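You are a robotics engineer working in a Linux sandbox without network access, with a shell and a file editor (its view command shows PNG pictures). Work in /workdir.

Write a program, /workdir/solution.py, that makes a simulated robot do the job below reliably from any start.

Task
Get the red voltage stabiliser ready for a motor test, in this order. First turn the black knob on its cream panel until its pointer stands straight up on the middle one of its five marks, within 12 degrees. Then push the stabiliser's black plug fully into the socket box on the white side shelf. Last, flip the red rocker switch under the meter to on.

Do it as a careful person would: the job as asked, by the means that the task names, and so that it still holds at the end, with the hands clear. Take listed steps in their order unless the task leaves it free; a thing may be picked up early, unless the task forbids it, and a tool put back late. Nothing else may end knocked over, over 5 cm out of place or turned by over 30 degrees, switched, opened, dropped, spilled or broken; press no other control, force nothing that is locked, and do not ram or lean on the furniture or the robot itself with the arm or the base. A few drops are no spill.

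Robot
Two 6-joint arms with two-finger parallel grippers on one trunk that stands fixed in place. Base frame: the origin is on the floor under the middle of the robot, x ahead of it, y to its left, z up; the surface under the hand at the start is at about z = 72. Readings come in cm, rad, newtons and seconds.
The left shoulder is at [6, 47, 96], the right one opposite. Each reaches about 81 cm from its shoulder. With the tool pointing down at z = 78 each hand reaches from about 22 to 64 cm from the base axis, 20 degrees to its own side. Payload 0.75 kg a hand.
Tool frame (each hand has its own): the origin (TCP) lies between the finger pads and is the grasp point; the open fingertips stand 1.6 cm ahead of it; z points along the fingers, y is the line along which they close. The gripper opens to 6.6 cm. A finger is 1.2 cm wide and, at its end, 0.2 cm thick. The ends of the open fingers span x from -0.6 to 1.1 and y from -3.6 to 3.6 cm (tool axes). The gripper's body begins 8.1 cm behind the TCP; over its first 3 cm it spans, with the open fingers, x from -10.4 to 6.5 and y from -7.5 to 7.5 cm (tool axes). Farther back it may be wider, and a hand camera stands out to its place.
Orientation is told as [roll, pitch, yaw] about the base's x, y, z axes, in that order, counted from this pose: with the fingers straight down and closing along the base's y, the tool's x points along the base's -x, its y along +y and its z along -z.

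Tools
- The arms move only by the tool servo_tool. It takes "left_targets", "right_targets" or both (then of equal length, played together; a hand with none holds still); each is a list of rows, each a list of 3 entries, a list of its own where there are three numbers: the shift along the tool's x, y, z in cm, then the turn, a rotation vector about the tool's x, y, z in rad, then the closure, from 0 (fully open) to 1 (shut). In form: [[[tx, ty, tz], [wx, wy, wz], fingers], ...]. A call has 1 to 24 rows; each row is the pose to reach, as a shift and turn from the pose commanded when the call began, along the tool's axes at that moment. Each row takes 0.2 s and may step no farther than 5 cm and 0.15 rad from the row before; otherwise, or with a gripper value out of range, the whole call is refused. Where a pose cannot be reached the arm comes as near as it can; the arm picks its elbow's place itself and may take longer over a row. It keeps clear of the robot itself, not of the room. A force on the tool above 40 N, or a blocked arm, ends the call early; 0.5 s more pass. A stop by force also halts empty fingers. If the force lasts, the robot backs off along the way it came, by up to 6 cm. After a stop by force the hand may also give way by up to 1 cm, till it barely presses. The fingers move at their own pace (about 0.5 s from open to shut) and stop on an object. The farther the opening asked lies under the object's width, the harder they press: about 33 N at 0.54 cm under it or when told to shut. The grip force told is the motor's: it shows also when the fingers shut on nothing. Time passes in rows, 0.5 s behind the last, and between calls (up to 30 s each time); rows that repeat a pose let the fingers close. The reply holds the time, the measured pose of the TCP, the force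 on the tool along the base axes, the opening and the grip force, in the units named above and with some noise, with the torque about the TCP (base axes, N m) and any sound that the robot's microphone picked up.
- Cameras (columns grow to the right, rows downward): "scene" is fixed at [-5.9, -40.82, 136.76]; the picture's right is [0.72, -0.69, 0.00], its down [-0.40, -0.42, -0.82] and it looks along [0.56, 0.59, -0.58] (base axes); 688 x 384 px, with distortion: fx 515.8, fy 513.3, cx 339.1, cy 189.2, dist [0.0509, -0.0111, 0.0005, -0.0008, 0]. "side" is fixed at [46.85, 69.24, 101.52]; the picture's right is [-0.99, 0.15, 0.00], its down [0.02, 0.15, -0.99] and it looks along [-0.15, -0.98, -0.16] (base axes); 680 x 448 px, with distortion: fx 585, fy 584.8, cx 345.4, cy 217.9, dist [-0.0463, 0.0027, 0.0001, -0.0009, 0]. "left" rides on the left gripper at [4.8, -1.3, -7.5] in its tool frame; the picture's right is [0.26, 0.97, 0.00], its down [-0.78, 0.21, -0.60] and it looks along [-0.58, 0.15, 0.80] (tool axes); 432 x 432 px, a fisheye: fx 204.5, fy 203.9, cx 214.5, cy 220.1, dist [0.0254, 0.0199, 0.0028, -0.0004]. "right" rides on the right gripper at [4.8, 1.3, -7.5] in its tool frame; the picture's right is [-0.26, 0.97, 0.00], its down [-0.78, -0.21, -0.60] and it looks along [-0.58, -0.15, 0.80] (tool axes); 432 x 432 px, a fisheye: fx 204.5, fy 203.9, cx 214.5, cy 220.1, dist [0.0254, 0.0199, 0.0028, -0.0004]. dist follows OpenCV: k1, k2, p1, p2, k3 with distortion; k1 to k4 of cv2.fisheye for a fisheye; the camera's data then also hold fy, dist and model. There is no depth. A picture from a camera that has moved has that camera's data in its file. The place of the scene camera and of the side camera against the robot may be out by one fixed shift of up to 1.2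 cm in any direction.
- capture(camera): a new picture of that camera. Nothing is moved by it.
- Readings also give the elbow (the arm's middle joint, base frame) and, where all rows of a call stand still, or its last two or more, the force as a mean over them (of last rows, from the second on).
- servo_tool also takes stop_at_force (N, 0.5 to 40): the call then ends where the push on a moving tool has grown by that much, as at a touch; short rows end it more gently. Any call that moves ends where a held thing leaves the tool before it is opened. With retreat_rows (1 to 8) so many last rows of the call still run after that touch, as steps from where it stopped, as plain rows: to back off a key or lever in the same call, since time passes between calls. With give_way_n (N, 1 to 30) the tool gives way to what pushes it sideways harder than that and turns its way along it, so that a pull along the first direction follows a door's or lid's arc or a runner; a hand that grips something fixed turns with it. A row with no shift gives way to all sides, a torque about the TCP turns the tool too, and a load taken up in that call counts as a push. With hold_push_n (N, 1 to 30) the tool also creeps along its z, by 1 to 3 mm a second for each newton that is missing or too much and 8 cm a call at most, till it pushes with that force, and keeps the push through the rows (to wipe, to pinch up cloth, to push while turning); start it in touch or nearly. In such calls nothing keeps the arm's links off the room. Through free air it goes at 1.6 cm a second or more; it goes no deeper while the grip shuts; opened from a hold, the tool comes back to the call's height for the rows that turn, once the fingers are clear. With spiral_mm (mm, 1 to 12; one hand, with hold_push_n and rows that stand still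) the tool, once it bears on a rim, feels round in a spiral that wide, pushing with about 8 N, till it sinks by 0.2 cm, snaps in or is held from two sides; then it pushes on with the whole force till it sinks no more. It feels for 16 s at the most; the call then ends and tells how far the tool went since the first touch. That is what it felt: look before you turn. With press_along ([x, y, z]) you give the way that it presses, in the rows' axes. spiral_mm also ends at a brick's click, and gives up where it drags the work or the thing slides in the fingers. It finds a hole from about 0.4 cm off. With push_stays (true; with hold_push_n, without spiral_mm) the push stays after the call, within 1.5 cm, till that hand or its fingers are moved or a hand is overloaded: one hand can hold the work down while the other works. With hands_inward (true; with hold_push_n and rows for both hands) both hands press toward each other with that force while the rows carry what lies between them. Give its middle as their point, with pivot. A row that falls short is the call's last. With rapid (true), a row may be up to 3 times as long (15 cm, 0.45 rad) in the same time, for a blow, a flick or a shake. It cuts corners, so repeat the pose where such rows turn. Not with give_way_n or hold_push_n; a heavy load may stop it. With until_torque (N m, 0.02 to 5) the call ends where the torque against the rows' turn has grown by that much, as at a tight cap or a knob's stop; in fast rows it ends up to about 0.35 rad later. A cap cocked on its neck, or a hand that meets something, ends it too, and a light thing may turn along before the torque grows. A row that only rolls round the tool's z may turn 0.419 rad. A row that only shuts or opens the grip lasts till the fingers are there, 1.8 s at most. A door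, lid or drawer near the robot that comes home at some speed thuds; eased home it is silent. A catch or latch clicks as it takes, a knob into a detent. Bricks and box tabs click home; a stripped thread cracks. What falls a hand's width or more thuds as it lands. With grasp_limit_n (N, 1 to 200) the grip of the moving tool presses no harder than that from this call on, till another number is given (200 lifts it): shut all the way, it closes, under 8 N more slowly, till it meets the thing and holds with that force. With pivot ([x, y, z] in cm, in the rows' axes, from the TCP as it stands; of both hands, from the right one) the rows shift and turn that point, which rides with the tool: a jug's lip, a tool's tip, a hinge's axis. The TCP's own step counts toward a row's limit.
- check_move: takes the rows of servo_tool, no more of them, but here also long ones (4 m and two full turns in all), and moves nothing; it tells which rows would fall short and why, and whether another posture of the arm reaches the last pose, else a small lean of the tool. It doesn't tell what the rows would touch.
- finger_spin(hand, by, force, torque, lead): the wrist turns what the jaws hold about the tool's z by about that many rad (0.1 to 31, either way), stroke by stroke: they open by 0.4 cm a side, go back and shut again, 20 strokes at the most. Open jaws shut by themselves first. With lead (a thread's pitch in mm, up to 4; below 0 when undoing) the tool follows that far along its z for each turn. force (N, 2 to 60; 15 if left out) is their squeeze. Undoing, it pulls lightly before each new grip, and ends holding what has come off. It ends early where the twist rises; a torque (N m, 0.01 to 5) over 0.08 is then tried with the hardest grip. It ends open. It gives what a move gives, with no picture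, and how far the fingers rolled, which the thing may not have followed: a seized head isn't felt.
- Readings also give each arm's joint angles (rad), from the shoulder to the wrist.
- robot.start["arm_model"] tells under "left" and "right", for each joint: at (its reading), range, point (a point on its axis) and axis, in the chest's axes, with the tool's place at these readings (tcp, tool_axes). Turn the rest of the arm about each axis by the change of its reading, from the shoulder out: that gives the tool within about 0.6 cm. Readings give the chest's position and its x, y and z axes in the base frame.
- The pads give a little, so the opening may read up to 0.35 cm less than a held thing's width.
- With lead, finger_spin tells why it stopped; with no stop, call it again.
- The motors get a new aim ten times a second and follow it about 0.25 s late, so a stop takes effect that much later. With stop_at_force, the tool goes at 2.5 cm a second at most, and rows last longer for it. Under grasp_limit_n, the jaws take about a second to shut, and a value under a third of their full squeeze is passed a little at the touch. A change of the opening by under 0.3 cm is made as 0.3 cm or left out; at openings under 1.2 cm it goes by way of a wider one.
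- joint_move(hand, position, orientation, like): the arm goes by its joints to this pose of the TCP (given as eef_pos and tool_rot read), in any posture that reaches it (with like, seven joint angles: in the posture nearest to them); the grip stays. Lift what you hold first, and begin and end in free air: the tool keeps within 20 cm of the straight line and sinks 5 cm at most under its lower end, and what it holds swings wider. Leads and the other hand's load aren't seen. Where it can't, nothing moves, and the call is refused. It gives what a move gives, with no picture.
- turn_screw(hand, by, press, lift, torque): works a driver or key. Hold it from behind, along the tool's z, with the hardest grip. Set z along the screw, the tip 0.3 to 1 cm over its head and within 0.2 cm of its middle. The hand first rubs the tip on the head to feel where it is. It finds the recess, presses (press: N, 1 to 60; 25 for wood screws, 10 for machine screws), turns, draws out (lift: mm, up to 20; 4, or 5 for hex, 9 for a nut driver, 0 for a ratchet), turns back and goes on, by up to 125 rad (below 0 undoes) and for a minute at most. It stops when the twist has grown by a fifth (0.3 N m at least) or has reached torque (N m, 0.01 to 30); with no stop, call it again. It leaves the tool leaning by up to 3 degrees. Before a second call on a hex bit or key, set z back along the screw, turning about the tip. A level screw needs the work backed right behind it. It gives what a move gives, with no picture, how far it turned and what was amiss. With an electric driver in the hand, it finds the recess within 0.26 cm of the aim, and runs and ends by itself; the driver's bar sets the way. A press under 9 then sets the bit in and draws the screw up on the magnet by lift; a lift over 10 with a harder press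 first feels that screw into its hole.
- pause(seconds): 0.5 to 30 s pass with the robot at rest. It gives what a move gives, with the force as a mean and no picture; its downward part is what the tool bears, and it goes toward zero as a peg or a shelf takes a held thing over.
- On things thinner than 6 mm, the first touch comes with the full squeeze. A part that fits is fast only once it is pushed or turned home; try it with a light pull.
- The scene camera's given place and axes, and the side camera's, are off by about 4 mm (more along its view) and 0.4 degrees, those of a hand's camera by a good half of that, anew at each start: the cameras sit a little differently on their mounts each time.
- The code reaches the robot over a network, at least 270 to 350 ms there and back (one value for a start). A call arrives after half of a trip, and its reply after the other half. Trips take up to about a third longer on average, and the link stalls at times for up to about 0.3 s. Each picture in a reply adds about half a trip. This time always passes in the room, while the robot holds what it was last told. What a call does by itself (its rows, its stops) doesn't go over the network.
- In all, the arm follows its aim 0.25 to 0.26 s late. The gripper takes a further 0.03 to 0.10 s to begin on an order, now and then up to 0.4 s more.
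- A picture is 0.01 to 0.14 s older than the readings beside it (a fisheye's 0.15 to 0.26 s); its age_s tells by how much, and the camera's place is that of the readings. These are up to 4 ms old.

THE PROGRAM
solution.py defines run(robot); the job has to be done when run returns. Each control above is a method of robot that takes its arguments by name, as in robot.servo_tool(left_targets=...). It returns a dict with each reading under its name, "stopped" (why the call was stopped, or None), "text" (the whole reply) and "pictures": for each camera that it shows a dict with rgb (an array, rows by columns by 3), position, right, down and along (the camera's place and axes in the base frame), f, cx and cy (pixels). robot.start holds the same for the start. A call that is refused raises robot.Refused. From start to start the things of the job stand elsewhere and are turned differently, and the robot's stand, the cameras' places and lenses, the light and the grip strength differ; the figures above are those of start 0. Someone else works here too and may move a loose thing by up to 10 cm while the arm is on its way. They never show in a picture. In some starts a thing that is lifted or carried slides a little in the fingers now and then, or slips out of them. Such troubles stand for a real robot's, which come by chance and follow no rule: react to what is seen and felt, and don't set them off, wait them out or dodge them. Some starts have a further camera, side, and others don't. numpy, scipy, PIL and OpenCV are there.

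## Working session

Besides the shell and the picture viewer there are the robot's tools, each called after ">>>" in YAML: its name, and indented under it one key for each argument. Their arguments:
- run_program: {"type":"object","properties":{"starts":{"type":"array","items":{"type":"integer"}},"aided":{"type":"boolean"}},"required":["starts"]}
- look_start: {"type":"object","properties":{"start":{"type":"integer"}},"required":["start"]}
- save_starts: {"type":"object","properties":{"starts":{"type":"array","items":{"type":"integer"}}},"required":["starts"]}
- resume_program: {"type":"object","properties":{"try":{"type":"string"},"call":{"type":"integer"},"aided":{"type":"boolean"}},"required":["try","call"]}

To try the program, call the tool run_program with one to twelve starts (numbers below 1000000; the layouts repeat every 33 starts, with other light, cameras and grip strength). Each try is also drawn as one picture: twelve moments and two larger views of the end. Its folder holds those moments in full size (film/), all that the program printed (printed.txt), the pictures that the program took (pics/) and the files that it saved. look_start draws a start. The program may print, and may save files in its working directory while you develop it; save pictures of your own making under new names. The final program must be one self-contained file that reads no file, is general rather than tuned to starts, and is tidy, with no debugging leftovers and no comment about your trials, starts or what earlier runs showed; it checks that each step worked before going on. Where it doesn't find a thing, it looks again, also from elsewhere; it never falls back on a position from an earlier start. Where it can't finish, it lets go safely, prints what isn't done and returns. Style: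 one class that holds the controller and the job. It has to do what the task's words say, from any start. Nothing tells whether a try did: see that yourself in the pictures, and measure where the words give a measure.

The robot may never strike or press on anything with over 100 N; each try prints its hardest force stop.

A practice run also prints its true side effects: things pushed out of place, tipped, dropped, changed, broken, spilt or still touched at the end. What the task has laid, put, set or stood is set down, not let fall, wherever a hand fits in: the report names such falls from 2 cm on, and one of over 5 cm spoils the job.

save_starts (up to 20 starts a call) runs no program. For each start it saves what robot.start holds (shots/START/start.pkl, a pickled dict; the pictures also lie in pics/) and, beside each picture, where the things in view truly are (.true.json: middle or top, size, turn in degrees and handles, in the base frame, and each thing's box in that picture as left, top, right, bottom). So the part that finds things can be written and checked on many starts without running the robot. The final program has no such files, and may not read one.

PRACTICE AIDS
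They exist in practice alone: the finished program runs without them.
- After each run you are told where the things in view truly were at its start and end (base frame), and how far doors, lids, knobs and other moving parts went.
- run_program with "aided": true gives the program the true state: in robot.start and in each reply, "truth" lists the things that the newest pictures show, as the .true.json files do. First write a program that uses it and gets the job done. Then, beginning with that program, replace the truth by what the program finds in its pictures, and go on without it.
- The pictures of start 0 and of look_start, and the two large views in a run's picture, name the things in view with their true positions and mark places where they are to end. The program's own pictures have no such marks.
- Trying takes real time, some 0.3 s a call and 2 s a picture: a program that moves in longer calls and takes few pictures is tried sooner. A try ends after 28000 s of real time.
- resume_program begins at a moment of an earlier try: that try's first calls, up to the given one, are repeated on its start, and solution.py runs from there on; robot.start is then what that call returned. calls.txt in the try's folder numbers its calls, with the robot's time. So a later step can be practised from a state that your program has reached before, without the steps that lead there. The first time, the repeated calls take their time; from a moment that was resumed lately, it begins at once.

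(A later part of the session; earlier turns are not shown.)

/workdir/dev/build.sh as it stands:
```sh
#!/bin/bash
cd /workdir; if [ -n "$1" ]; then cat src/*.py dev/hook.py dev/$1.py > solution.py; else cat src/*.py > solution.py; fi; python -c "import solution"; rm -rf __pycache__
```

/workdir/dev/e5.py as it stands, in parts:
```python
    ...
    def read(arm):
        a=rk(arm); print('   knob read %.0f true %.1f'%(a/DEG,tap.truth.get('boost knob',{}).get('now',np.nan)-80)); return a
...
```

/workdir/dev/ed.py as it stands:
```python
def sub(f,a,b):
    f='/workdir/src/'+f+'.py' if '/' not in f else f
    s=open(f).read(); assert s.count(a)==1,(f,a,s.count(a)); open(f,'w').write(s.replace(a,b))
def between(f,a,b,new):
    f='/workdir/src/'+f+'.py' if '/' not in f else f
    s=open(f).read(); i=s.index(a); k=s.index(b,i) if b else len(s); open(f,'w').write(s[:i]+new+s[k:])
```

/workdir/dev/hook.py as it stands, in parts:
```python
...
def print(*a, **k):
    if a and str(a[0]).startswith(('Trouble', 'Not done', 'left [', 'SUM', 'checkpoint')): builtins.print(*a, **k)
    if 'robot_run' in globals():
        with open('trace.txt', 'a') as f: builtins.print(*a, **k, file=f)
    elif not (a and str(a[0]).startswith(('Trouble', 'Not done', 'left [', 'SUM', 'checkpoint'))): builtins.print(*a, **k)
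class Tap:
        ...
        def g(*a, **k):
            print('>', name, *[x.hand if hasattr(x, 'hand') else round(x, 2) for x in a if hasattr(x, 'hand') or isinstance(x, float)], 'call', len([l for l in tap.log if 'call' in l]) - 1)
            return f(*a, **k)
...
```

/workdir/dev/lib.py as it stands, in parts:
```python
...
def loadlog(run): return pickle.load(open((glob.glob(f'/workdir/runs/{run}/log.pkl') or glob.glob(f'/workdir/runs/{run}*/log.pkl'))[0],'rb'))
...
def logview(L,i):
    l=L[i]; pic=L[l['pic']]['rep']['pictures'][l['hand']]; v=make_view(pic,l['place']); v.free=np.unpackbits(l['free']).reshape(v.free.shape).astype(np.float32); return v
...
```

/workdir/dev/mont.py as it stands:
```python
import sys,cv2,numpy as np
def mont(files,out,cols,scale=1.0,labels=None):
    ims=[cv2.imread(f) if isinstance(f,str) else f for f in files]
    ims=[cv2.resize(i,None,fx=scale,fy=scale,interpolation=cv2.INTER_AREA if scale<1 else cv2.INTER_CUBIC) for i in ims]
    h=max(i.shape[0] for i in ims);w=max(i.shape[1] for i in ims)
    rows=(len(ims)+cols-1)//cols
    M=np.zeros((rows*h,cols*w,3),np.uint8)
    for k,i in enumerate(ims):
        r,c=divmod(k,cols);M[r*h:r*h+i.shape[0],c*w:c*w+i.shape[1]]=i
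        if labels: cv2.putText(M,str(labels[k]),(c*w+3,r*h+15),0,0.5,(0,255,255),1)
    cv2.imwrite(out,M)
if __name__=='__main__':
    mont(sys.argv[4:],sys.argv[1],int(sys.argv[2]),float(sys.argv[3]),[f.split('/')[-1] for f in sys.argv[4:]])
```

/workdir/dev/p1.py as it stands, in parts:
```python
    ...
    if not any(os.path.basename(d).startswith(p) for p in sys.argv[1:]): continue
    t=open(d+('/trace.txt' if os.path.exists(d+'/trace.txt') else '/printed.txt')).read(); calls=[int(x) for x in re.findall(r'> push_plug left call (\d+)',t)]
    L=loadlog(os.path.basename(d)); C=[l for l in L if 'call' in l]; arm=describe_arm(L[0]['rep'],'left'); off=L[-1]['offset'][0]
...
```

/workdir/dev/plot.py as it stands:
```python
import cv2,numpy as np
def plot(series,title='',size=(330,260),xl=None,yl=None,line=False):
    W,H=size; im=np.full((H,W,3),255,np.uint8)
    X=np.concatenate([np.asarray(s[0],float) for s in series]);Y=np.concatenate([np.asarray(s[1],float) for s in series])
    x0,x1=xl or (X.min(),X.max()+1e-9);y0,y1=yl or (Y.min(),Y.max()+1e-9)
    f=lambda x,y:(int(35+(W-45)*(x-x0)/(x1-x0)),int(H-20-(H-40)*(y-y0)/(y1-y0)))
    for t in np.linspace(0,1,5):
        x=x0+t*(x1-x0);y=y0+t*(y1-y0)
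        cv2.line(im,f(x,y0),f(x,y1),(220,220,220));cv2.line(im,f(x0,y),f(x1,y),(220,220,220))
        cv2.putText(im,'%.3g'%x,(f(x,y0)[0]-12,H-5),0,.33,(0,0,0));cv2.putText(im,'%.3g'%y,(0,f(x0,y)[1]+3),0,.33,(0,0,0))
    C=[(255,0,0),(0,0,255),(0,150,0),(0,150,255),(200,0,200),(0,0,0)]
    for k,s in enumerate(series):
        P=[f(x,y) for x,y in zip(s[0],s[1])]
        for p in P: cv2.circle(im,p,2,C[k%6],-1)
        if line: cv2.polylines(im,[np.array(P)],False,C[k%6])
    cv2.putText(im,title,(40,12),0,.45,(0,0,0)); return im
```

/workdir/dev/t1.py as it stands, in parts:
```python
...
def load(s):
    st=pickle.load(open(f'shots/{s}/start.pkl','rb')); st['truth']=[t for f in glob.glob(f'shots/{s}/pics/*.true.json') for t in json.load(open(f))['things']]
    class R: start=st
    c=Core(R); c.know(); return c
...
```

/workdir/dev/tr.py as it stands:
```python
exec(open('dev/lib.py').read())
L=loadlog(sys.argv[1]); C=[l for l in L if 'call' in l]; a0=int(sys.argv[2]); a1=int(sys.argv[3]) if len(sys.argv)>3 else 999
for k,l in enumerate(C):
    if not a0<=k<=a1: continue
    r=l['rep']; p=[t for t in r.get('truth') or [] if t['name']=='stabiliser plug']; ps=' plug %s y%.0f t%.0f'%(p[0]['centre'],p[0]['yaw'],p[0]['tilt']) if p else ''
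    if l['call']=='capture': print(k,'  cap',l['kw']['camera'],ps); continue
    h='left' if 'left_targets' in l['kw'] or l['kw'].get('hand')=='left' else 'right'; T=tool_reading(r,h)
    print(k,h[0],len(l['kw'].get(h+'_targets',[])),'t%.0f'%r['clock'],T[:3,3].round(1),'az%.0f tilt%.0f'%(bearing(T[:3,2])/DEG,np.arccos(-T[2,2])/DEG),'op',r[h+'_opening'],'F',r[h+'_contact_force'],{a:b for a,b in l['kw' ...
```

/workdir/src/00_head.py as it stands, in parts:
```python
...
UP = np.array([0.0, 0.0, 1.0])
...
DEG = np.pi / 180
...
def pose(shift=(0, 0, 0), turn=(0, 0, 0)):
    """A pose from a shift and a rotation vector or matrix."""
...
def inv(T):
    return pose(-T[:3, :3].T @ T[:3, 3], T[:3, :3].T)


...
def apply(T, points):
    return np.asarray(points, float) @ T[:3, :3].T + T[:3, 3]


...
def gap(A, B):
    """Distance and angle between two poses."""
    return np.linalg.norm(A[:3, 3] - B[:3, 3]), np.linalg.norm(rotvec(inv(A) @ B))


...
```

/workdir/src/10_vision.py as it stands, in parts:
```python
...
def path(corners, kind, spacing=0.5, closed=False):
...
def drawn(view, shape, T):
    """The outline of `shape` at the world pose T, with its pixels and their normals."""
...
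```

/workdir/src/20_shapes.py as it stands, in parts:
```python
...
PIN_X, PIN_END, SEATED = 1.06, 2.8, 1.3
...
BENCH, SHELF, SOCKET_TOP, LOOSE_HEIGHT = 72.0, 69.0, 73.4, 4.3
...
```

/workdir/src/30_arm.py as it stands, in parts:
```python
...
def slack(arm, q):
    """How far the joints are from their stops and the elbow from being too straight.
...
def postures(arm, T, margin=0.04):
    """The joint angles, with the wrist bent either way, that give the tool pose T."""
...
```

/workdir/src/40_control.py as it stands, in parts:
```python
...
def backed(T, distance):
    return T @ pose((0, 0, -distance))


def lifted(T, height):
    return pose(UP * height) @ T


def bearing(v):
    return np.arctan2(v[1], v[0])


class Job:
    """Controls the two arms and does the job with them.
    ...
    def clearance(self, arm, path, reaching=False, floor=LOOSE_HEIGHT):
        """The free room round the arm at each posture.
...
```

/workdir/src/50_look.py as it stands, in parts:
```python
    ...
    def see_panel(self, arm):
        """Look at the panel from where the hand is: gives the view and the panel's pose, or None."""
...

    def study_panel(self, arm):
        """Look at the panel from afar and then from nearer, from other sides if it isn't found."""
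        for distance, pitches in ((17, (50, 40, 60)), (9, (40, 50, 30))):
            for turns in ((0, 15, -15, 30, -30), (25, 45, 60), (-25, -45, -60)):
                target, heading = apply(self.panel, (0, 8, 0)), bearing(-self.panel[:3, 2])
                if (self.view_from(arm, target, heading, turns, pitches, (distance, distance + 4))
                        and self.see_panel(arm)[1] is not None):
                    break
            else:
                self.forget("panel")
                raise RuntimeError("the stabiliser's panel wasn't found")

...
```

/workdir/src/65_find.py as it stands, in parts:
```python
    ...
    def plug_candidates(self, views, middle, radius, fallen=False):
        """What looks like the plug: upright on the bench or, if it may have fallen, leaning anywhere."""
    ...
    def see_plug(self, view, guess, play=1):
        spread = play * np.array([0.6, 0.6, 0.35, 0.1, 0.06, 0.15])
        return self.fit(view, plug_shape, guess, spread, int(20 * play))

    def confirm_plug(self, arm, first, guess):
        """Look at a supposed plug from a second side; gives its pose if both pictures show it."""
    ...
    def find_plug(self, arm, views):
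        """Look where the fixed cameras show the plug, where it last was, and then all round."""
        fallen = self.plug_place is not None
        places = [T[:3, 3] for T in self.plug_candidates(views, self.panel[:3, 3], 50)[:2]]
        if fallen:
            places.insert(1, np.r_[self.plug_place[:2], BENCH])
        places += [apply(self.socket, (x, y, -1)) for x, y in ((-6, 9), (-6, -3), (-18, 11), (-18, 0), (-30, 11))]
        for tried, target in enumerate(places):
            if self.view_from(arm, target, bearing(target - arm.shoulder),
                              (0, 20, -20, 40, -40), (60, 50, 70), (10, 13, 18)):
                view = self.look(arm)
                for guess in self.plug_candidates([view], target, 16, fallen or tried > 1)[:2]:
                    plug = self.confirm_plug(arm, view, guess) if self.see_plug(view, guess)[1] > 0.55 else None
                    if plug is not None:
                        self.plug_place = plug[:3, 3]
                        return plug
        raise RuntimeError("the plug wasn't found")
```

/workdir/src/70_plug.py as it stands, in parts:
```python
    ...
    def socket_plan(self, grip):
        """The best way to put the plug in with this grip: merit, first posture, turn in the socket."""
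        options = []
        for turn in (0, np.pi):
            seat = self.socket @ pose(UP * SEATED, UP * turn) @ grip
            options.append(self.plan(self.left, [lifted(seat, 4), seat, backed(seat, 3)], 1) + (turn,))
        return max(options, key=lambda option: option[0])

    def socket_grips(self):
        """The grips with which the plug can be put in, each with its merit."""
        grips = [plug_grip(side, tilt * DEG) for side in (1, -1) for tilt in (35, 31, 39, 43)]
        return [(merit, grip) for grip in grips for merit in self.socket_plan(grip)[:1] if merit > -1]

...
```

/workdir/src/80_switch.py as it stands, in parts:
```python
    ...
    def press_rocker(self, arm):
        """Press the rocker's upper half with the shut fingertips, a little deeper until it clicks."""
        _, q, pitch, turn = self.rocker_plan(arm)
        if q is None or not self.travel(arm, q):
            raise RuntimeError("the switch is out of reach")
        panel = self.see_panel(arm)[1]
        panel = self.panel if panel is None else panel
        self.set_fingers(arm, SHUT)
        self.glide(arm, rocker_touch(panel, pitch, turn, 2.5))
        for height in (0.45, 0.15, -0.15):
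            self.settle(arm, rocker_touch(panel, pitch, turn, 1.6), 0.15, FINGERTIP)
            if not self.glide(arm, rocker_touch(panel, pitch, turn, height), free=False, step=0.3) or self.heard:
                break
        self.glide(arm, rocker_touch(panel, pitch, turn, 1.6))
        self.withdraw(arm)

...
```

View /workdir/dev/m.png

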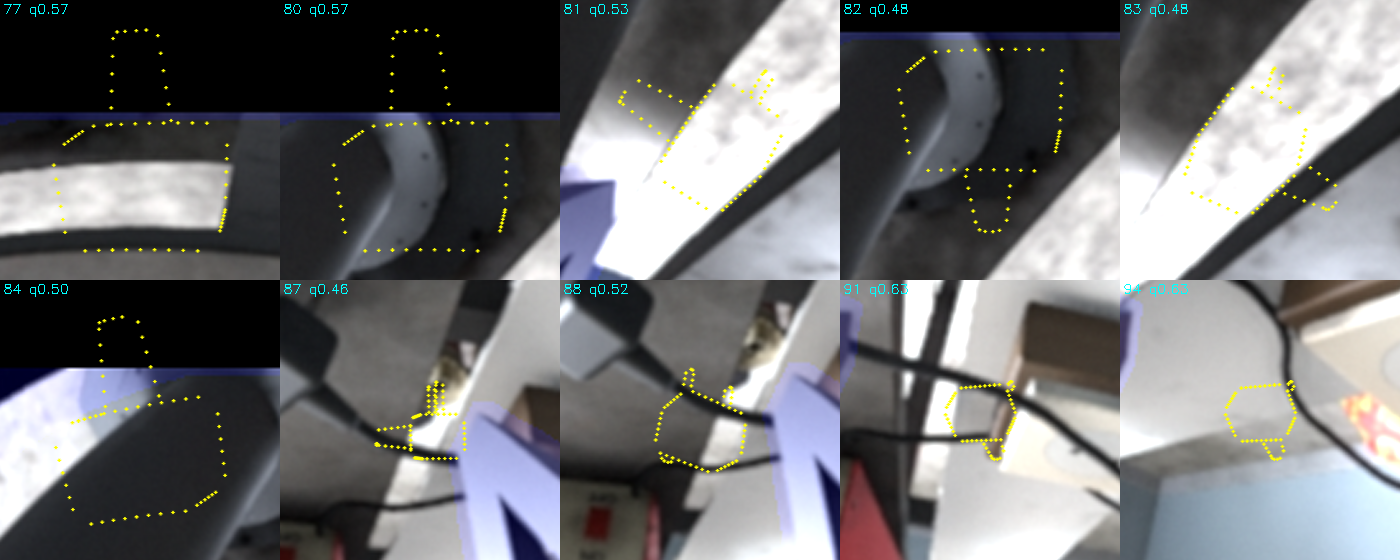

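```bash
cd /workdir && cat > dev/f3.py <<'EOF'
exec(open('dev/lib.py').read())
from multiprocessing import Pool
import re
def pairs(run):
    L=loadlog(run); j=Job(SimpleNamespace(start=L[0]['rep'])); out=[]
    t=open(f'runs/{run}/trace.txt').read()
    for m in re.finditer(r'fit#(\d+) plug.*\n> confirm_plug.*\n +fit#(\d+) plug',t):
        a,b=int(m[1]),int(m[2]); first=logview(L,a); second=logview(L,b+1)
        p=[x for k in (L[b]['pic'],L[a]['pic']) for x in L[k]['rep']['truth'] if x['name']=='stabiliser plug']
        out.append((run,a,first,second,L[a]['guess'],p[0] if p else None,j))
    return out
def one(k):
    run,a,first,second,guess,p,j=V[k]; mid=lambda T:apply(T,(0,-1,-.85)); c=np.array(p['centre']) if p else np.zeros(3)
    res=[]
    for play,refit in ((1,0),(2,1)):
        options=[]
        for turn in (0,np.pi):
            T,fit=j.see_plug(first,guess@pose(turn=UP*turn)); U,other=j.see_plug(second,T,play)
            if refit: T,fit=j.see_plug(first,U)
            far,askew=gap(T,U); options.append((fit+other-0.1*far-0.5*askew,min(fit,other),U))
        s,f,U=max(options,key=lambda o:o[0]); res.append((s,f,np.linalg.norm(mid(U)-c),((bearing(U[:3,0])/DEG-(p or {'yaw':0})['yaw'])+180)%360-180))
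    return run,a,np.linalg.norm(mid(guess)-c),res
if __name__=='__main__':
    cv2.setNumThreads(1)
    V=[v for d in sorted(glob.glob('runs/02[1-9]_start*')) if os.path.exists(d+'/trace.txt') for v in pairs(os.path.basename(d))]
    with Pool(2) as P: R=P.map(one,range(len(V)))
    pickle.dump(R,open('dev/f3.pkl','wb'))
    for name,sel in (('true',[r for r in R if r[2]<3.5]),('false',[r for r in R if r[2]>=3.5])):
        print(name,len(sel))
        for m in (0,1):
            o=sorted(sel,key=lambda r:r[3][m][0]*(1 if name=='true' else -1))[:14]
            print('  ',m,' '.join('%.2f/%.2f(e%.1f,%d)'%r[3][m] for r in o))
        if name=='true':
            for m in (0,1): print('   worst errs',m,sorted([(round(r[3][m][2],1),round(r[3][m][3]),round(r[3][m][0],2)) for r in sel if r[3][m][0]>1.05])[-6:])
EOF
OMP_NUM_THREADS=1 OPENBLAS_NUM_THREADS=1 python dev/f3.py | sed 's/np.float64//g'
```

```text
Still running in the background as job /tmp/bash_jobs.1000/4cb4dd739d4a (pid 6179).
```

```bash
ps aux | grep f3.py | head -5; cat /tmp/bash_jobs.1000/4cb4dd739d4a/stderr | tail -5
```

```text
agent     6424  0.0  0.0   4320  2636 ?        S    20:43   0:00 grep f3.py
```

```bash
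cd /workdir && kill -- -$(cat /tmp/bash_jobs.1000/4cb4dd739d4a/pid); sleep 1; python - <<'EOF'
s=open('dev/f3.py').read()
s=s.replace("def one(k):\n    run,a,first,second,guess,p,j=V[k];","def each(run): return [one(v) for v in pairs(run)]\ndef one(v):\n    run,a,first,second,guess,p,j=v;")
s=s.replace("    return run,a,np.linalg","    first.maps=second.maps=None\n    return run,a,np.linalg")
s=s.replace("V=[v for d in sorted(glob.glob('runs/02[1-9]_start*')) if os.path.exists(d+'/trace.txt') for v in pairs(os.path.basename(d))]","V=[os.path.basename(d) for d in sorted(glob.glob('runs/02[1-9]_start*'))[::-1] if os.path.exists(d+'/trace.txt')]")
s=s.replace("R=P.map(one,range(len(V)))","R=sum(P.map(each,V,1),[])")
open('dev/f3.py','w').write(s)
EOF
OMP_NUM_THREADS=1 OPENBLAS_NUM_THREADS=1 timeout 560 python dev/f3.py | sed 's/np.float64//g'
```

```text
true 63
   0 0.49/0.33(e4.3,150) 0.52/0.18(e1.1,-3) 0.57/0.38(e1.2,113) 0.79/0.52(e2.0,176) 0.82/0.40(e3.8,144) 0.86/0.44(e3.7,149) 0.87/0.49(e3.7,152) 1.09/0.54(e1.0,10) 1.23/0.66(e0.9,-1) 1.25/0.65(e0.4,0) 1.27/0.65(e1.4,0) 1.27/0.63(e1.1,176) 1.32/0.65(e1.5,0) 1.32/0.64(e0.6,0)
   1 0.65/0.40(e8.2,-42) 0.69/0.50(e6.8,-23) 0.72/0.22(e1.4,0) 0.77/0.50(e4.7,-49) 0.81/0.50(e0.8,-2) 0.88/0.46(e3.6,137) 1.01/0.48(e5.5,147) 1.25/0.66(e0.4,1) 1.25/0.66(e0.9,0) 1.28/0.63(e1.1,176) 1.28/0.64(e1.2,1) 1.33/0.66(e0.6,0) 1.34/0.66(e1.5,0) 1.34/0.70(e0.1,0)
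   worst errs 0 [((1.1), 177, (1.27)), ((1.2), -6, (1.47)), ((1.2), -4, (1.44)), ((1.2), 0, (1.4)), ((1.4), 0, (1.27)), ((1.5), 0, (1.32))]
   worst errs 1 [((1.1), -2, (1.48)), ((1.1), 177, (1.28)), ((1.2), -6, (1.48)), ((1.2), -3, (1.48)), ((1.2), 2, (1.28)), ((1.5), 0, (1.34))]
false 62
   0 1.02/0.57(e11.2,137) 0.99/0.51(e5.4,92) 0.95/0.54(e11.0,131) 0.92/0.35(e6.0,-119) 0.92/0.51(e6.0,132) 0.92/0.46(e8.2,133) 0.92/0.53(e3.8,149) 0.91/0.47(e17.0,-142) 0.90/0.44(e12.0,175) 0.90/0.50(e13.4,-42) 0.88/0.47(e9.1,-130) 0.88/0.49(e4.3,121) 0.87/0.52(e9.5,139) 0.86/0.49(e10.2,25)
   1 1.23/0.55(e12.8,124) 1.10/0.59(e10.5,-54) 1.08/0.56(e8.7,-43) 1.03/0.48(e22.1,45) 1.02/0.43(e10.8,19) 0.99/0.52(e4.5,122) 0.99/0.50(e4.9,-40) 0.98/0.50(e9.8,129) 0.97/0.53(e10.9,44) 0.97/0.54(e10.2,174) 0.96/0.46(e5.2,-131) 0.96/0.54(e9.0,-47) 0.95/0.51(e7.6,-128) 0.94/0.49(e4.1,-88)
```

```bash
cd /workdir && cat > /tmp/e.py <<'EOF'
exec(open('dev/ed.py').read())
sub('65_find','''        """Look where the fixed cameras show the plug, where it last was, and then all round."""
        fallen = self.plug_place is not None
        places = [T[:3, 3] for T in self.plug_candidates(views, self.panel[:3, 3], 50)[:2]]
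        if fallen:
            places.insert(1, np.r_[self.plug_place[:2], BENCH])
''','''        """Look where the hand last had the plug, where the fixed cameras show it, and then all round."""
        fallen = self.plug_place is not None
        places = [np.r_[self.plug_place[:2], BENCH + 2]] if fallen else []
        places += [T[:3, 3] for T in self.plug_candidates(views, self.panel[:3, 3], 50)[:2]]
''')
sub('50_look','''    def study_panel(self, arm):''','''    def panel_at_hand(self, arm):
        """The panel's pose as the hand sees it just before it touches a control."""
        panel = self.see_panel(arm)[1]
        if panel is None:
            raise RuntimeError("the panel isn't where it was")
        return panel

    def study_panel(self, arm):''')
for f in ('60_knob','80_switch'):
    sub(f,'''        panel = self.see_panel(arm)[1]
        panel = self.panel if panel is None else panel
''','''        panel = self.panel_at_hand(arm)
''')
EOF
python /tmp/e.py; sed 's/{FR}/[-4.5,0.0,-10.0,-2.5]/' dev/w4.py > dev/w4a.py; dev/build.sh w4a; python - <<'EOF'
import pickle
for s in range(33):
    st=pickle.load(open(f'/workdir/shots/{s}/start.pkl','rb')); print(s,round(st['left_eef_pos'][0]*100+st['right_eef_pos'][1]*100)%4,end='; ')
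EOF
```

```text
0 1; 1 0; 2 2; 3 1; 4 0; 5 0; 6 0; 7 2; 8 0; 9 2; 10 2; 11 1; 12 1; 13 2; 14 1; 15 1; 16 1; 17 1; 18 1; 19 3; 20 3; 21 3; 22 1; 23 0; 24 2; 25 0; 26 3; 27 2; 28 2; 29 2; 30 2; 31 1; 32 0; 
```

>>> run_program:
  starts: [2,19,23,31]
  aided: true

```text
start 2: the program ran to its end; ended at 260 s after 90 calls; force stops 0; side effects: none; picture: runs/027_start2/film.png
truly, at the start (base frame, cm): boost knob middle [55.1, -7.7, 79.6], turned to 0.0 degrees (shut 0.0, open 160.0); stabiliser plug middle [33.2, 1.0, 74.0], turned 61.0 degrees; socket middle [46.0, 20.0, 72.5], turned 90.0 degrees; stabiliser switch middle [54.5, 3.9, 75.6], turned to -12.0 degrees (shut -12.0, open 12.0); stabiliser cord middle [51.7, 7.1, 75.2]; purple slot pick middle [62.7, -14.9, 73.0], turned -175.0 degrees; insulation film square middle [55.7, -35.0, 72.0], its own corners [[57.3, -34.7, 72.0], [55.4, -33.4, 72.0], [54.1, -35.3, 72.0], [56.0, -36.6, 72.0]], 100% lying open; voltage stabiliser middle [70.1, -2.2, 80.6], turned 95.0 degrees; bearing cup middle [66.5, -22.2, 72.8], turned 90.0 degrees; insulation film square middle [55.7, -38.6, 72.0], its own corners [[57.4, -38.8, 72.0], [55.9, -37.0, 72.0], [54.0, -38.4, 72.0], [55.5, -40.2, 72.0]], 100% lying open; wooden tool handle middle [69.7, -16.4, 73.3], turned -169.0 degrees; insulation film square middle [59.5, -39.4, 72.0], its own corners [[60.4, -40.8, 72.0], [60.9, -38.5, 72.0], [58.6, -38.0, 72.0], [58.1, -40.2, 72.0]], 100% lying open; insulation film square middle [55.7, -42.2, 72.0], its own corners [[57.2, -42.8, 72.0], [56.4, -40.7, 72.0], [54.2, -41.6, 72.0], [55.0, -43.7, 72.0]], 100% lying open; insulation film square middle [59.5, -43.0, 72.0], its own corners [[60.0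, -44.6, 72.0], [61.1, -42.6, 72.0], [59.0, -41.4, 72.0], [57.9, -43.4, 72.0]], 100% lying open; ball bearing middle [57.3, -47.3, 72.5], turned 90.0 degrees
truly, at the end (base frame, cm): boost knob middle [55.1, -7.7, 79.6], turned to 0.0 degrees (shut 0.0, open 160.0); stabiliser plug middle [46.9, 20.0, 73.9], turned 89.0 degrees; socket middle [46.0, 20.0, 72.5], turned 90.0 degrees; stabiliser switch middle [54.5, 3.9, 75.6], turned to -12.0 degrees (shut -12.0, open 12.0); insulation film square middle [55.7, -38.6, 72.0], its own corners [[57.4, -38.8, 72.0], [55.9, -37.0, 72.0], [54.0, -38.4, 72.0], [55.5, -40.2, 72.0]], 100% lying open; insulation film square middle [55.7, -35.0, 72.0], its own corners [[57.3, -34.7, 72.0], [55.4, -33.4, 72.0], [54.1, -35.3, 72.0], [56.0, -36.6, 72.0]], 100% lying open; insulation film square middle [55.7, -42.2, 72.0], its own corners [[57.2, -42.8, 72.0], [56.4, -40.7, 72.0], [54.2, -41.6, 72.0], [55.0, -43.7, 72.0]], 100% lying open; ball bearing middle [57.3, -47.3, 72.5], turned 90.0 degrees
truly, parts that move: boost knob turns from 0 (shut) to 160 (open) degrees: 0 at the start, 0 to 0 on the way, 0 at the end; stabiliser switch turns from -12 (shut) to 12 (open) degrees: -12 at the start, -12 to -12 on the way, -12 at the end; voltmeter needle turns from 0 (shut) to 90 (open) degrees: -0 at the start, -0 to -0 on the way, -0 at the end
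checkpoint: plug in socket frame [-19.2  13.1   1.2] yaw 61 tilt 1
checkpoint drop at socket-frame [-9.69  7.68  3.18]
Trouble: the plug has slipped out of the fingers
checkpoint: plug in socket frame [-7.3 10.1 -2.1] yaw 30 tilt 27
checkpoint: plug in socket frame [-15.   10.4   1.5] yaw 54 tilt 1
SUM {'find_plug': 3, 'confirm_plug': 3, 'restand_plug': 1, 'take_plug': 3, 'push_plug': 1}

start 19: the program ran to its end; ended at 188 s after 68 calls; force stops 0; side effects: none; picture: runs/027_start19/film.png
truly, at the start (base frame, cm): boost knob middle [55.1, -7.7, 79.6], turned to 0.0 degrees (shut 0.0, open 160.0); stabiliser plug middle [29.5, -1.7, 74.0], turned 153.0 degrees; socket middle [46.0, 20.0, 72.5], turned 90.0 degrees; stabiliser switch middle [54.5, 3.9, 75.6], turned to -12.0 degrees (shut -12.0, open 12.0); stabiliser cord middle [43.9, 15.4, 72.1]; voltage stabiliser middle [70.1, -2.2, 80.6], turned 95.0 degrees; insulation film square middle [55.7, -35.0, 72.0], its own corners [[57.3, -34.7, 72.0], [55.4, -33.4, 72.0], [54.1, -35.3, 72.0], [56.0, -36.6, 72.0]], 100% lying open; purple slot pick middle [62.7, -14.9, 73.0], turned -175.0 degrees
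truly, at the end (base frame, cm): boost knob middle [55.1, -7.7, 79.6], turned to 0.0 degrees (shut 0.0, open 160.0); stabiliser plug middle [45.1, 20.0, 73.9], turned -90.0 degrees; socket middle [46.0, 20.0, 72.5], turned 90.0 degrees; stabiliser switch middle [54.5, 3.9, 75.6], turned to -12.0 degrees (shut -12.0, open 12.0); stabiliser cord middle [48.8, 21.1, 71.7]; insulation film square middle [55.7, -38.6, 72.0], its own corners [[57.4, -38.8, 72.0], [55.9, -37.0, 72.0], [54.0, -38.4, 72.0], [55.5, -40.2, 72.0]], 100% lying open; insulation film square middle [55.7, -35.0, 72.0], its own corners [[57.3, -34.7, 72.0], [55.4, -33.4, 72.0], [54.1, -35.3, 72.0], [56.0, -36.6, 72.0]], 100% lying open; insulation film square middle [55.7, -42.2, 72.0], its own corners [[57.2, -42.8, 72.0], [56.4, -40.7, 72.0], [54.2, -41.6, 72.0], [55.0, -43.7, 72.0]], 100% lying open; ball bearing middle [57.3, -47.3, 72.5], turned 90.0 degrees
truly, parts that move: boost knob turns from 0 (shut) to 160 (open) degrees: 0 at the start, 0 to 0 on the way, 0 at the end; stabiliser switch turns from -12 (shut) to 12 (open) degrees: -12 at the start, -12 to -12 on the way, -12 at the end; voltmeter needle turns from 0 (shut) to 90 (open) degrees: -0 at the start, -0 to -0 on the way, -0 at the end
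checkpoint: plug in socket frame [-23.5  16.4   0.9] yaw 153 tilt 0
Trouble: the left arm can't follow a straight line
checkpoint: plug in socket frame [-21.3  11.6   1.4] yaw 164 tilt 0
SUM {'find_plug': 2, 'confirm_plug': 2, 'restand_plug': 0, 'take_plug': 2, 'push_plug': 1}

start 23: the program ran to its end; ended at 685 s after 175 calls; force stops 0; side effects: none; picture: runs/027_start23/film.png
truly, at the start (base frame, cm): boost knob middle [40.5, -16.1, 79.6], turned to 0.0 degrees (shut 0.0, open 160.0); stabiliser plug middle [36.4, -4.5, 74.0], turned -75.0 degrees; socket middle [53.7, 9.9, 72.5], turned 45.0 degrees; stabiliser switch middle [48.4, -7.5, 75.6], turned to -12.0 degrees (shut -12.0, open 12.0); voltage stabiliser middle [55.1, -22.8, 80.6], turned 50.0 degrees; purple slot pick middle [40.9, -26.6, 73.0], turned 140.0 degrees; wooden tool handle middle [44.7, -32.6, 73.3], turned 146.0 degrees; bearing cup middle [38.4, -34.5, 72.8], turned 45.0 degrees; capacitor with a cream lead middle [52.2, -37.6, 73.5], turned 146.0 degrees; lighter button middle [46.4, -42.4, 72.6], slid to -0.0 (shut 0.0, open 0.4); stabiliser cord middle [48.7, -5.9, 74.0]; gas lighter middle [50.2, -42.7, 72.6], turned 7.0 degrees; sandpaper piece middle [51.3, -44.7, 72.0], its own corners [[49.6, -45.4, 72.0], [53.2, -45.2, 72.0], [53.1, -44.0, 72.0], [49.5, -44.1, 72.0]], 100% lying open; green wire offcut middle [46.4, -46.2, 72.1], turned 45.0 degrees; small motor rotor middle [41.4, -47.9, 74.0], turned 107.0 degrees; small counter wheel middle [72.0, -39.5, 86.4], turned to 0.0 degrees (shut 0.0, open 360.0)
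truly, at the end (base frame, cm): boost knob middle [40.5, -16.1, 79.6], turned to 0.0 degrees (shut 0.0, open 160.0); stabiliser plug middle [53.1, 10.6, 73.9], turned -135.0 degrees; socket middle [53.7, 9.9, 72.5], turned 45.0 degrees; stabiliser switch middle [48.4, -7.5, 75.6], turned to -12.0 degrees (shut -12.0, open 12.0); insulation film square middle [23.8, -39.1, 72.0], its own corners [[24.0, -40.8, 72.0], [25.5, -39.0, 72.0], [23.7, -37.4, 72.0], [22.2, -39.2, 72.0]], 100% lying open; insulation film square middle [21.7, -35.8, 72.0], its own corners [[23.1, -36.8, 72.0], [22.7, -34.5, 72.0], [20.3, -34.9, 72.0], [20.7, -37.2, 72.0]], 100% lying open; insulation film square middle [21.3, -41.6, 72.0], its own corners [[20.9, -43.3, 72.0], [22.9, -42.1, 72.0], [21.6, -40.0, 72.0], [19.7, -41.2, 72.0]], 100% lying open; insulation film square middle [19.2, -38.4, 72.0], its own corners [[20.2, -39.7, 72.0], [20.5, -37.4, 72.0], [18.1, -37.1, 72.0], [17.8, -39.4, 72.0]], 100% lying open; bearing cup middle [38.4, -34.5, 72.8], turned 45.0 degrees; insulation film square middle [18.7, -44.2, 72.0], its own corners [[17.9, -45.7, 72.0], [20.2, -45.1, 72.0], [19.5, -42.7, 72.0], [17.3, -43.3, 72.0]], 100% lying open; insulation film square middle [16.6, -40.9, 72.0], its own corners [[17.2, -42.5, 72.0], [18.2, -40.4, 72.0], [16.0, -39.4, 72.0], [15.1, -41.5, 72.0]], 100% lying open; ball bearing middle [14.1, -45.7, 72.5], turned 45.0 degrees; small motor rotor middle [41.4, -47.9, 74.0], turned 107.0 degrees; wooden tool handle middle [44.7, -32.6, 73.3], turned 146.0 degrees; purple slot pick middle [40.9, -26.6, 73.0], turned 140.0 degrees; gas lighter middle [50.2, -42.7, 72.6], turned 7.0 degrees
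truly, parts that move: boost knob turns from 0 (shut) to 160 (open) degrees: 0 at the start, 0 to 0 on the way, 0 at the end; stabiliser switch turns from -12 (shut) to 12 (open) degrees: -12 at the start, -12 to -12 on the way, -12 at the end; lighter button slides from 0 (shut) to 4 (open) mm: -0 at the start, -0 to -0 on the way, -0 at the end; small counter wheel turns from 0 (shut) to 360 (open) degrees: 0 at the start, 0 to 0 on the way, 0 at the end; voltmeter needle turns from 0 (shut) to 90 (open) degrees: -0 at the start, -0 to -0 on the way, -0 at the end
checkpoint: plug in socket frame [-20.6   2.2   1.9] yaw -75 tilt 1
checkpoint drop at socket-frame [-4.69  0.34  5.09]
Trouble: the plug has slipped out of the fingers
checkpoint: plug in socket frame [-5.7  2.3 -1.8] yaw -127 tilt 15
Trouble: the plug is out of reach
checkpoint: plug in socket frame [-5.7  2.3 -1.8] yaw -127 tilt 15
checkpoint: plug in socket frame [-11.9   1.5   1.5] yaw -103 tilt 1
Trouble: the plug is out of reach
checkpoint: plug in socket frame [-11.9   1.5   1.5] yaw -103 tilt 1
Trouble: the plug is out of reach
checkpoint: plug in socket frame [-11.9   1.5   1.5] yaw -103 tilt 1
SUM {'find_plug': 6, 'confirm_plug': 25, 'restand_plug': 4, 'take_plug': 3, 'push_plug': 1}

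start 31: the program ran to its end; ended at 172 s after 70 calls; force stops 0; side effects: none; picture: runs/027_start31/film.png
truly, at the start (base frame, cm): boost knob middle [40.5, -16.1, 79.6], turned to 0.0 degrees (shut 0.0, open 160.0); stabiliser plug middle [32.8, 2.3, 74.0], turned 65.0 degrees; socket middle [53.7, 9.9, 72.5], turned 45.0 degrees; stabiliser switch middle [48.4, -7.6, 75.6], turned to -12.0 degrees (shut -12.0, open 12.0); voltage stabiliser middle [55.1, -22.8, 80.6], turned 50.0 degrees; purple slot pick middle [40.9, -26.6, 73.0], turned 140.0 degrees; wooden tool handle middle [44.7, -32.6, 73.3], turned 146.0 degrees; bearing cup middle [38.4, -34.5, 72.8], turned 45.0 degrees; stabiliser cord middle [50.6, 6.1, 72.3]; insulation film square middle [21.7, -35.9, 72.0], its own corners [[23.1, -36.8, 72.0], [22.7, -34.5, 72.0], [20.3, -34.9, 72.0], [20.7, -37.2, 72.0]], 100% lying open; insulation film square middle [23.8, -39.1, 72.0], its own corners [[24.0, -40.8, 72.0], [25.5, -39.0, 72.0], [23.7, -37.5, 72.0], [22.2, -39.2, 72.0]], 100% lying open; gas lighter middle [50.2, -42.7, 72.6], turned 7.0 degrees; insulation film square middle [19.2, -38.4, 72.0], its own corners [[20.2, -39.7, 72.0], [20.5, -37.4, 72.0], [18.1, -37.1, 72.0], [17.8, -39.4, 72.0]], 100% lying open; insulation film square middle [21.3, -41.7, 72.0], its own corners [[20.9, -43.3, 72.0], [22.9, -42.1, 72.0], [21.6, -40.0, 72.0], [19.7, -41.2, 72.0]], 100% lying open; small motor rotor middle [41.4, -47.9, 74.0], turned 107.0 degrees; insulation film square middle [16.6, -40.9, 72.0], its own corners [[17.2, -42.5, 72.0], [18.2, -40.4, 72.0], [16.0, -39.4, 72.0], [15.0, -41.5, 72.0]], 100% lying open
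truly, at the end (base frame, cm): boost knob middle [40.5, -16.1, 79.6], turned to 0.0 degrees (shut 0.0, open 160.0); stabiliser plug middle [54.4, 9.2, 73.9], turned 44.0 degrees; socket middle [53.7, 9.9, 72.5], turned 45.0 degrees; stabiliser switch middle [48.4, -7.6, 75.6], turned to -12.0 degrees (shut -12.0, open 12.0); insulation film square middle [23.8, -39.1, 72.0], its own corners [[24.0, -40.8, 72.0], [25.5, -39.0, 72.0], [23.7, -37.5, 72.0], [22.2, -39.2, 72.0]], 100% lying open; insulation film square middle [21.7, -35.9, 72.0], its own corners [[23.1, -36.8, 72.0], [22.7, -34.5, 72.0], [20.3, -34.9, 72.0], [20.7, -37.2, 72.0]], 100% lying open; insulation film square middle [21.3, -41.7, 72.0], its own corners [[20.9, -43.3, 72.0], [22.9, -42.1, 72.0], [21.6, -40.0, 72.0], [19.7, -41.2, 72.0]], 100% lying open; insulation film square middle [19.2, -38.4, 72.0], its own corners [[20.2, -39.7, 72.0], [20.5, -37.4, 72.0], [18.1, -37.1, 72.0], [17.8, -39.4, 72.0]], 100% lying open; bearing cup middle [38.4, -34.5, 72.8], turned 45.0 degrees; insulation film square middle [18.7, -44.2, 72.0], its own corners [[17.9, -45.7, 72.0], [20.2, -45.1, 72.0], [19.5, -42.7, 72.0], [17.3, -43.3, 72.0]], 100% lying open; insulation film square middle [16.6, -40.9, 72.0], its own corners [[17.2, -42.5, 72.0], [18.2, -40.4, 72.0], [16.0, -39.4, 72.0], [15.0, -41.5, 72.0]], 100% lying open; ball bearing middle [14.1, -45.7, 72.5], turned 45.0 degrees; small motor rotor middle [41.4, -47.9, 74.0], turned 107.0 degrees; wooden tool handle middle [44.7, -32.6, 73.3], turned 146.0 degrees; purple slot pick middle [40.9, -26.6, 73.0], turned 140.0 degrees; voltage stabiliser middle [55.1, -22.8, 80.6], turned 50.0 degrees
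truly, parts that move: boost knob turns from 0 (shut) to 160 (open) degrees: 0 at the start, 0 to 0 on the way, 0 at the end; stabiliser switch turns from -12 (shut) to 12 (open) degrees: -12 at the start, -12 to -12 on the way, -12 at the end
checkpoint: plug in socket frame [-21.   10.2   1.9] yaw 65 tilt 0
Trouble: there is no way to the socket with this grip
checkpoint drop at socket-frame [-20.26   7.1    3.84]
Trouble: the plug has slipped out of the fingers
checkpoint: plug in socket frame [-21.2   6.5   1.4] yaw 70 tilt 0
SUM {'find_plug': 2, 'confirm_plug': 2, 'restand_plug': 0, 'take_plug': 2, 'push_plug': 1}
```

```bash
cd /workdir && grep -B7 -A1 "no way" runs/027_start31/trace.txt | cut -c1-100; awk '/slipped/{f=1} f' runs/027_start23/trace.txt | grep -vE "^   fit" | tr '\n' ';' | sed 's/ left call//g; s/checkpoint: plug in socket frame//g; s/confirm_plug/cf/g' | cut -c1-1500; echo; python dev/tr.py 027_start23 0 | grep -vE "cap" | awk '{ if ($0 ~ /op [0-4]\./) print }' | cut -c1-110 | sed -n '6,30p'
```

```text
   fit#23 plug q=0.76 moved [-0.1   0.1  -0.33] [ 1.5 -0.7 -0.6]
   fit#24 plug q=0.70 moved [-0.08 -0.37  0.56] [1.2 0.7 4.1]
   fit#25 plug q=0.64 moved [ 0.08 -0.08 -0.35] [-1.5  1.4  0.6]
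> take_plug left call 16
   fit#28 plug q=0.80 moved [-0.03  0.05 -0.03] [ 3.9 -1.1  0.9]
   fit#31 plug q=0.77 moved [0.03 0.01 0.08] [ 0.1 -1.1  0.9]
   fit#36 plug q=0.72 moved [0.03 0.06 0.15] [-0.2 -0.   0.3]
Trouble: there is no way to the socket with this grip
> stand_plug left call 24
Trouble: the plug has slipped out of the fingers;> survey call 32;> plug_in call 32; [-5.7  2.3 -1.8] yaw -127 tilt 15;> find_plug 34;> cf 36;> cf 38;> cf 42;> cf 44;> cf 50;> restand_plug call 54;Trouble: the plug is out of reach;> survey call 55;> plug_in call 55; [-5.7  2.3 -1.8] yaw -127 tilt 15;> find_plug 57;> cf 59;> restand_plug call 61;> take_plug left 2.4 call 62;> stand_plug 70;> plug_in call 77; [-11.9   1.5   1.5] yaw -103 tilt 1;> find_plug 79;> cf 81;> cf 83;> restand_plug call 85;Trouble: the plug is out of reach;> survey call 86;> plug_in call 86; [-11.9   1.5   1.5] yaw -103 tilt 1;> find_plug 88;> cf 90;> cf 92;> cf 96;> cf 98;> cf 104;> cf 108;> cf 112;> cf 114;> restand_plug call 116;Trouble: the plug is out of reach;> survey call 117;> plug_in call 117; [-11.9   1.5   1.5] yaw -103 tilt 1;> find_plug 119;> cf 121;> cf 123;> cf 127;> cf 129;> cf 135;> cf 139;> cf 143;> cf 145;> take_plug 147;> push_plug 161;offsets [ 0.  -0.   0.1 -2.7  1.7  2. ] [-0.  0. -0. -0. -0.  0.];SUM {'find_plug': 6, 'cf': 25, 'restand_plug': 4, 'take_plug': 3, 'push_plug': 1};

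29 l 3 t72 [49.3  5.4 80.3] az-38 tilt38 op 0.0 F [6.6, -5.6, -4.5]   
67 l 4 t251 [43.6  6.7 74.9] az-36 tilt25 op 2.4 F [-3.3, 5.2, 4.7]   
68 l 6 t253 [44.4  6.3 73. ] az-39 tilt24 op 2.4 F [-11.6, 10.6, 6.5]   
69 l 4 t255 [44.5  6.1 73. ] az-39 tilt24 op 0.94 F [-11.4, 11.1, 6.4]   
70 l 12 t258 [44.3  6.3 78.6] az-38 tilt23 op 0.94 F [11.6, -13.0, -10.2]   
71 l 4 t260 [44.2  6.5 78.6] az-38 tilt23 op 0.94 F [6.4, -6.6, -11.1]   
72 l 7 t262 [40.6  1.8 78.7] az-69 tilt30 op 0.94 F [3.6, -1.7, 5.0]   
73 l 6 t264 [40.6  1.8 76.2] az-69 tilt30 op 0.94 F [-8.9, 8.8, 6.8]   
74 l 3 t266 [40.6  1.8 76.2] az-69 tilt30 op 0.94 F [1.1, -0.2, -1.8]   
154 l 4 t646 [41.8  0.  76.5] az-19 tilt35 op 3.29 F [-0.4, 1.7, -2.0]   
155 l 7 t648 [41.7  0.2 79.1] az-19 tilt35 op 3.29 F [7.1, -12.1, -9.5]   
157 l 12 t653 [53.   9.  80.2] az-45 tilt37 op 3.29 F [-15.6, 9.8, 3.9]   
158 l 4 t654 [53.  9. 79.] az-45 tilt37 op 3.29 F [-13.7, 8.1, 6.1]   
160 l 3 t657 [52.9  9.1 78.4] az-45 tilt36 op 3.29 F [-14.4, 11.0, 4.8]   
162 l 4 t661 [52.9  9.1 77.7] az-44 tilt36 op 3.29 F [-11.5, 11.4, 6.8]   
163 l 4 t662 [53.1  9.  76.8] az-44 tilt36 op 3.29 F [-12.6, 8.4, 7.2]   
164 l 3 t664 [53.   9.2 76.9] az-44 tilt36 op 3.29 F [16.5, -9.2, -8.7]   
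165 l 3 t665 [52.9  9.2 76.5] az-44 tilt36 op 3.29 F [-4.9, 5.3, 7.6]   
166 l 3 t667 [52.8  9.1 76.6] az-44 tilt36 op 3.29 F [4.5, -1.2, -8.9]   
167 l 4 t668 [53.   9.  76.2] az-44 tilt36 op 3.29 F [-12.9, 10.6, 10.0]   
168 l 4 t670 [53.   8.9 76.2] az-44 tilt36 op 3.29 F [-12.2, 10.2, 13.4]   
169 l 4 t672 [53.   8.9 76.2] az-45 tilt37 op 3.29 F [-17.7, 14.9, 18.5]   
170 l 5 t674 [53.1  8.8 76.1] az-45 tilt37 op 3.28 F [-20.9, 16.8, 23.6]  ['heard: snap'] 
171 l 3 t675 [53.   8.9 76.1] az-44 tilt37 op 3.28 F [4.1, -0.9, 1.8]   
```

```bash
cd /workdir && cat > dev/f4.py <<'EOF'
exec(open('dev/lib.py').read())
def jobat(run,i):
    L=loadlog(run); j=Job(SimpleNamespace(start=L[0]['rep'])); e=L[-1]
    for a,o,m in zip(j.arms,e['offset'],e['mount']): a.offset,a.mount=o,m; a.calibrated=True
    j.panel,j.socket=e['panel'],e['socket']; j.now=[c for c in L[:i+1] if c.get('call') not in (None,'capture')][-1]['rep']
    return L,j
if __name__=='__main__':
    L,j=jobat('027_start31',36); a=j.left; a.holding=3.3; a.closure=1
    j.grip=inv(L[36]['T'])@L[36]['place']@inv(a.mount); print(j.grip, 'tilt',np.arccos(-j.grip[2,2])/DEG)
    m,q,turn=j.socket_plan(j.grip); print(m,q,turn)
    print([(round(m,2),round(np.arccos(-g[2,2])/DEG),g[1,2]>0) for m,g in j.socket_grips()])
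    for turn in (0,np.pi):
        seat=j.socket@pose(UP*SEATED,UP*turn)@j.grip
        for T in (lifted(seat,4),seat,backed(seat,3)):
            P=postures(a,T,-1); print(turn,[(p.round(2),round(slack(a,p),2),j.clearance(a,p,True,1).round(2)) for p in P[:1]])
EOF
python dev/f4.py | sed 's/np.float64//g; s/array//g'; python - <<'EOF'
exec(open('dev/lib.py').read())
L=loadlog('027_start23'); sc=[i for i,l in enumerate(L) if l.get('call')=='capture' and l['kw']['camera']=='scene']
ids=[i for i,l in enumerate(L) if i>sc[3] and l.get('call')=='capture' and l['kw']['camera']=='left'][:6]
ims=[]
for i in ids:
    im=np.clip(L[i]['rep']['pictures']['left']['rgb'][...,::-1]*1.6,0,255).astype(np.uint8).copy()
    k=i+1
    while 'fit' in L[k]:
        if np.allclose(L[k]['place'],L[k+0]['place']):
            v=logview(L,k); o,px,n=drawn(v,plug_shape,L[k]['T']); print(i,k,'q%.2f'%L[k]['q'],apply(inv(L[-1]['socket']),L[k]['T'][:3,3]).round(1),end=' | ')
        k+=1
    print(); ims.append(cv2.resize(im[20:300,60:380],None,fx=1.4,fy=1.4))
mont(ims,'dev/m.png',3)
EOF
```

```text
[[ 0.    1.   -0.   -0.03]
 [ 0.86 -0.   -0.51 -0.21]
 [-0.51 -0.   -0.86  1.04]
 [ 0.    0.    0.    1.  ]] tilt 30.857299621693937
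-inf None 0
[((0.8), 35, np.True_), ((0.57), 31, np.True_), ((0.52), 39, np.True_), ((-0.08), 43, np.True_), ((0.8), 35, np.False_), ((0.57), 31, np.False_), ((0.52), 39, np.False_), ((-0.08), 43, np.False_)]
0 [(([-0.62,  0.76,  1.4 , -0.2 ,  0.45,  0.33]), (0.3), ([0.36]))]
0 [(([-0.62,  0.84,  1.4 , -0.24,  0.38,  0.37]), (0.3), ([0.36]))]
0 [(([-0.61,  0.75,  1.49, -0.25,  0.38,  0.38]), (0.35), ([1.8]))]
3.141592653589793 []
3.141592653589793 []
3.141592653589793 []
125 126 q0.56 [-5.9  0.6  0.6] | 
128 129 q0.56 [-5.9  0.6  0.6] | 128 130 q0.50 [-4.8  2.5  1.5] | 128 131 q0.52 [-5.7  2.3  0.3] | 128 132 q0.65 [-6.6  3.1 -0.5] | 128 133 q0.65 [ -8.5 -10.1  -2.9] | 
135 136 q0.65 [ -8.5 -10.1  -2.9] | 135 137 q0.58 [-8.6 -9.6 -3.2] | 135 138 q0.54 [ -8.6 -10.1  -2.2] | 135 139 q0.60 [ -8.6 -11.8  -1.3] | 
144 145 q0.66 [-17.2  -8.7   1.6] | 
147 148 q0.66 [-17.2  -8.7   1.6] | 147 149 q0.55 [-15.7  -8.3   1.9] | 147 150 q0.56 [-17.1  -8.7   1.7] | 147 151 q0.40 [-18.6  -8.7   1.6] | 147 152 q0.58 [-8.9 -4.9 -2.6] | 
154 155 q0.58 [-8.9 -4.9 -2.6] | 154 156 q0.44 [-6.8 -5.9 -2.2] | 154 157 q0.56 [-8.9 -4.3 -2.5] | 154 158 q0.44 [-11.2  -4.6  -2.8] | 
```

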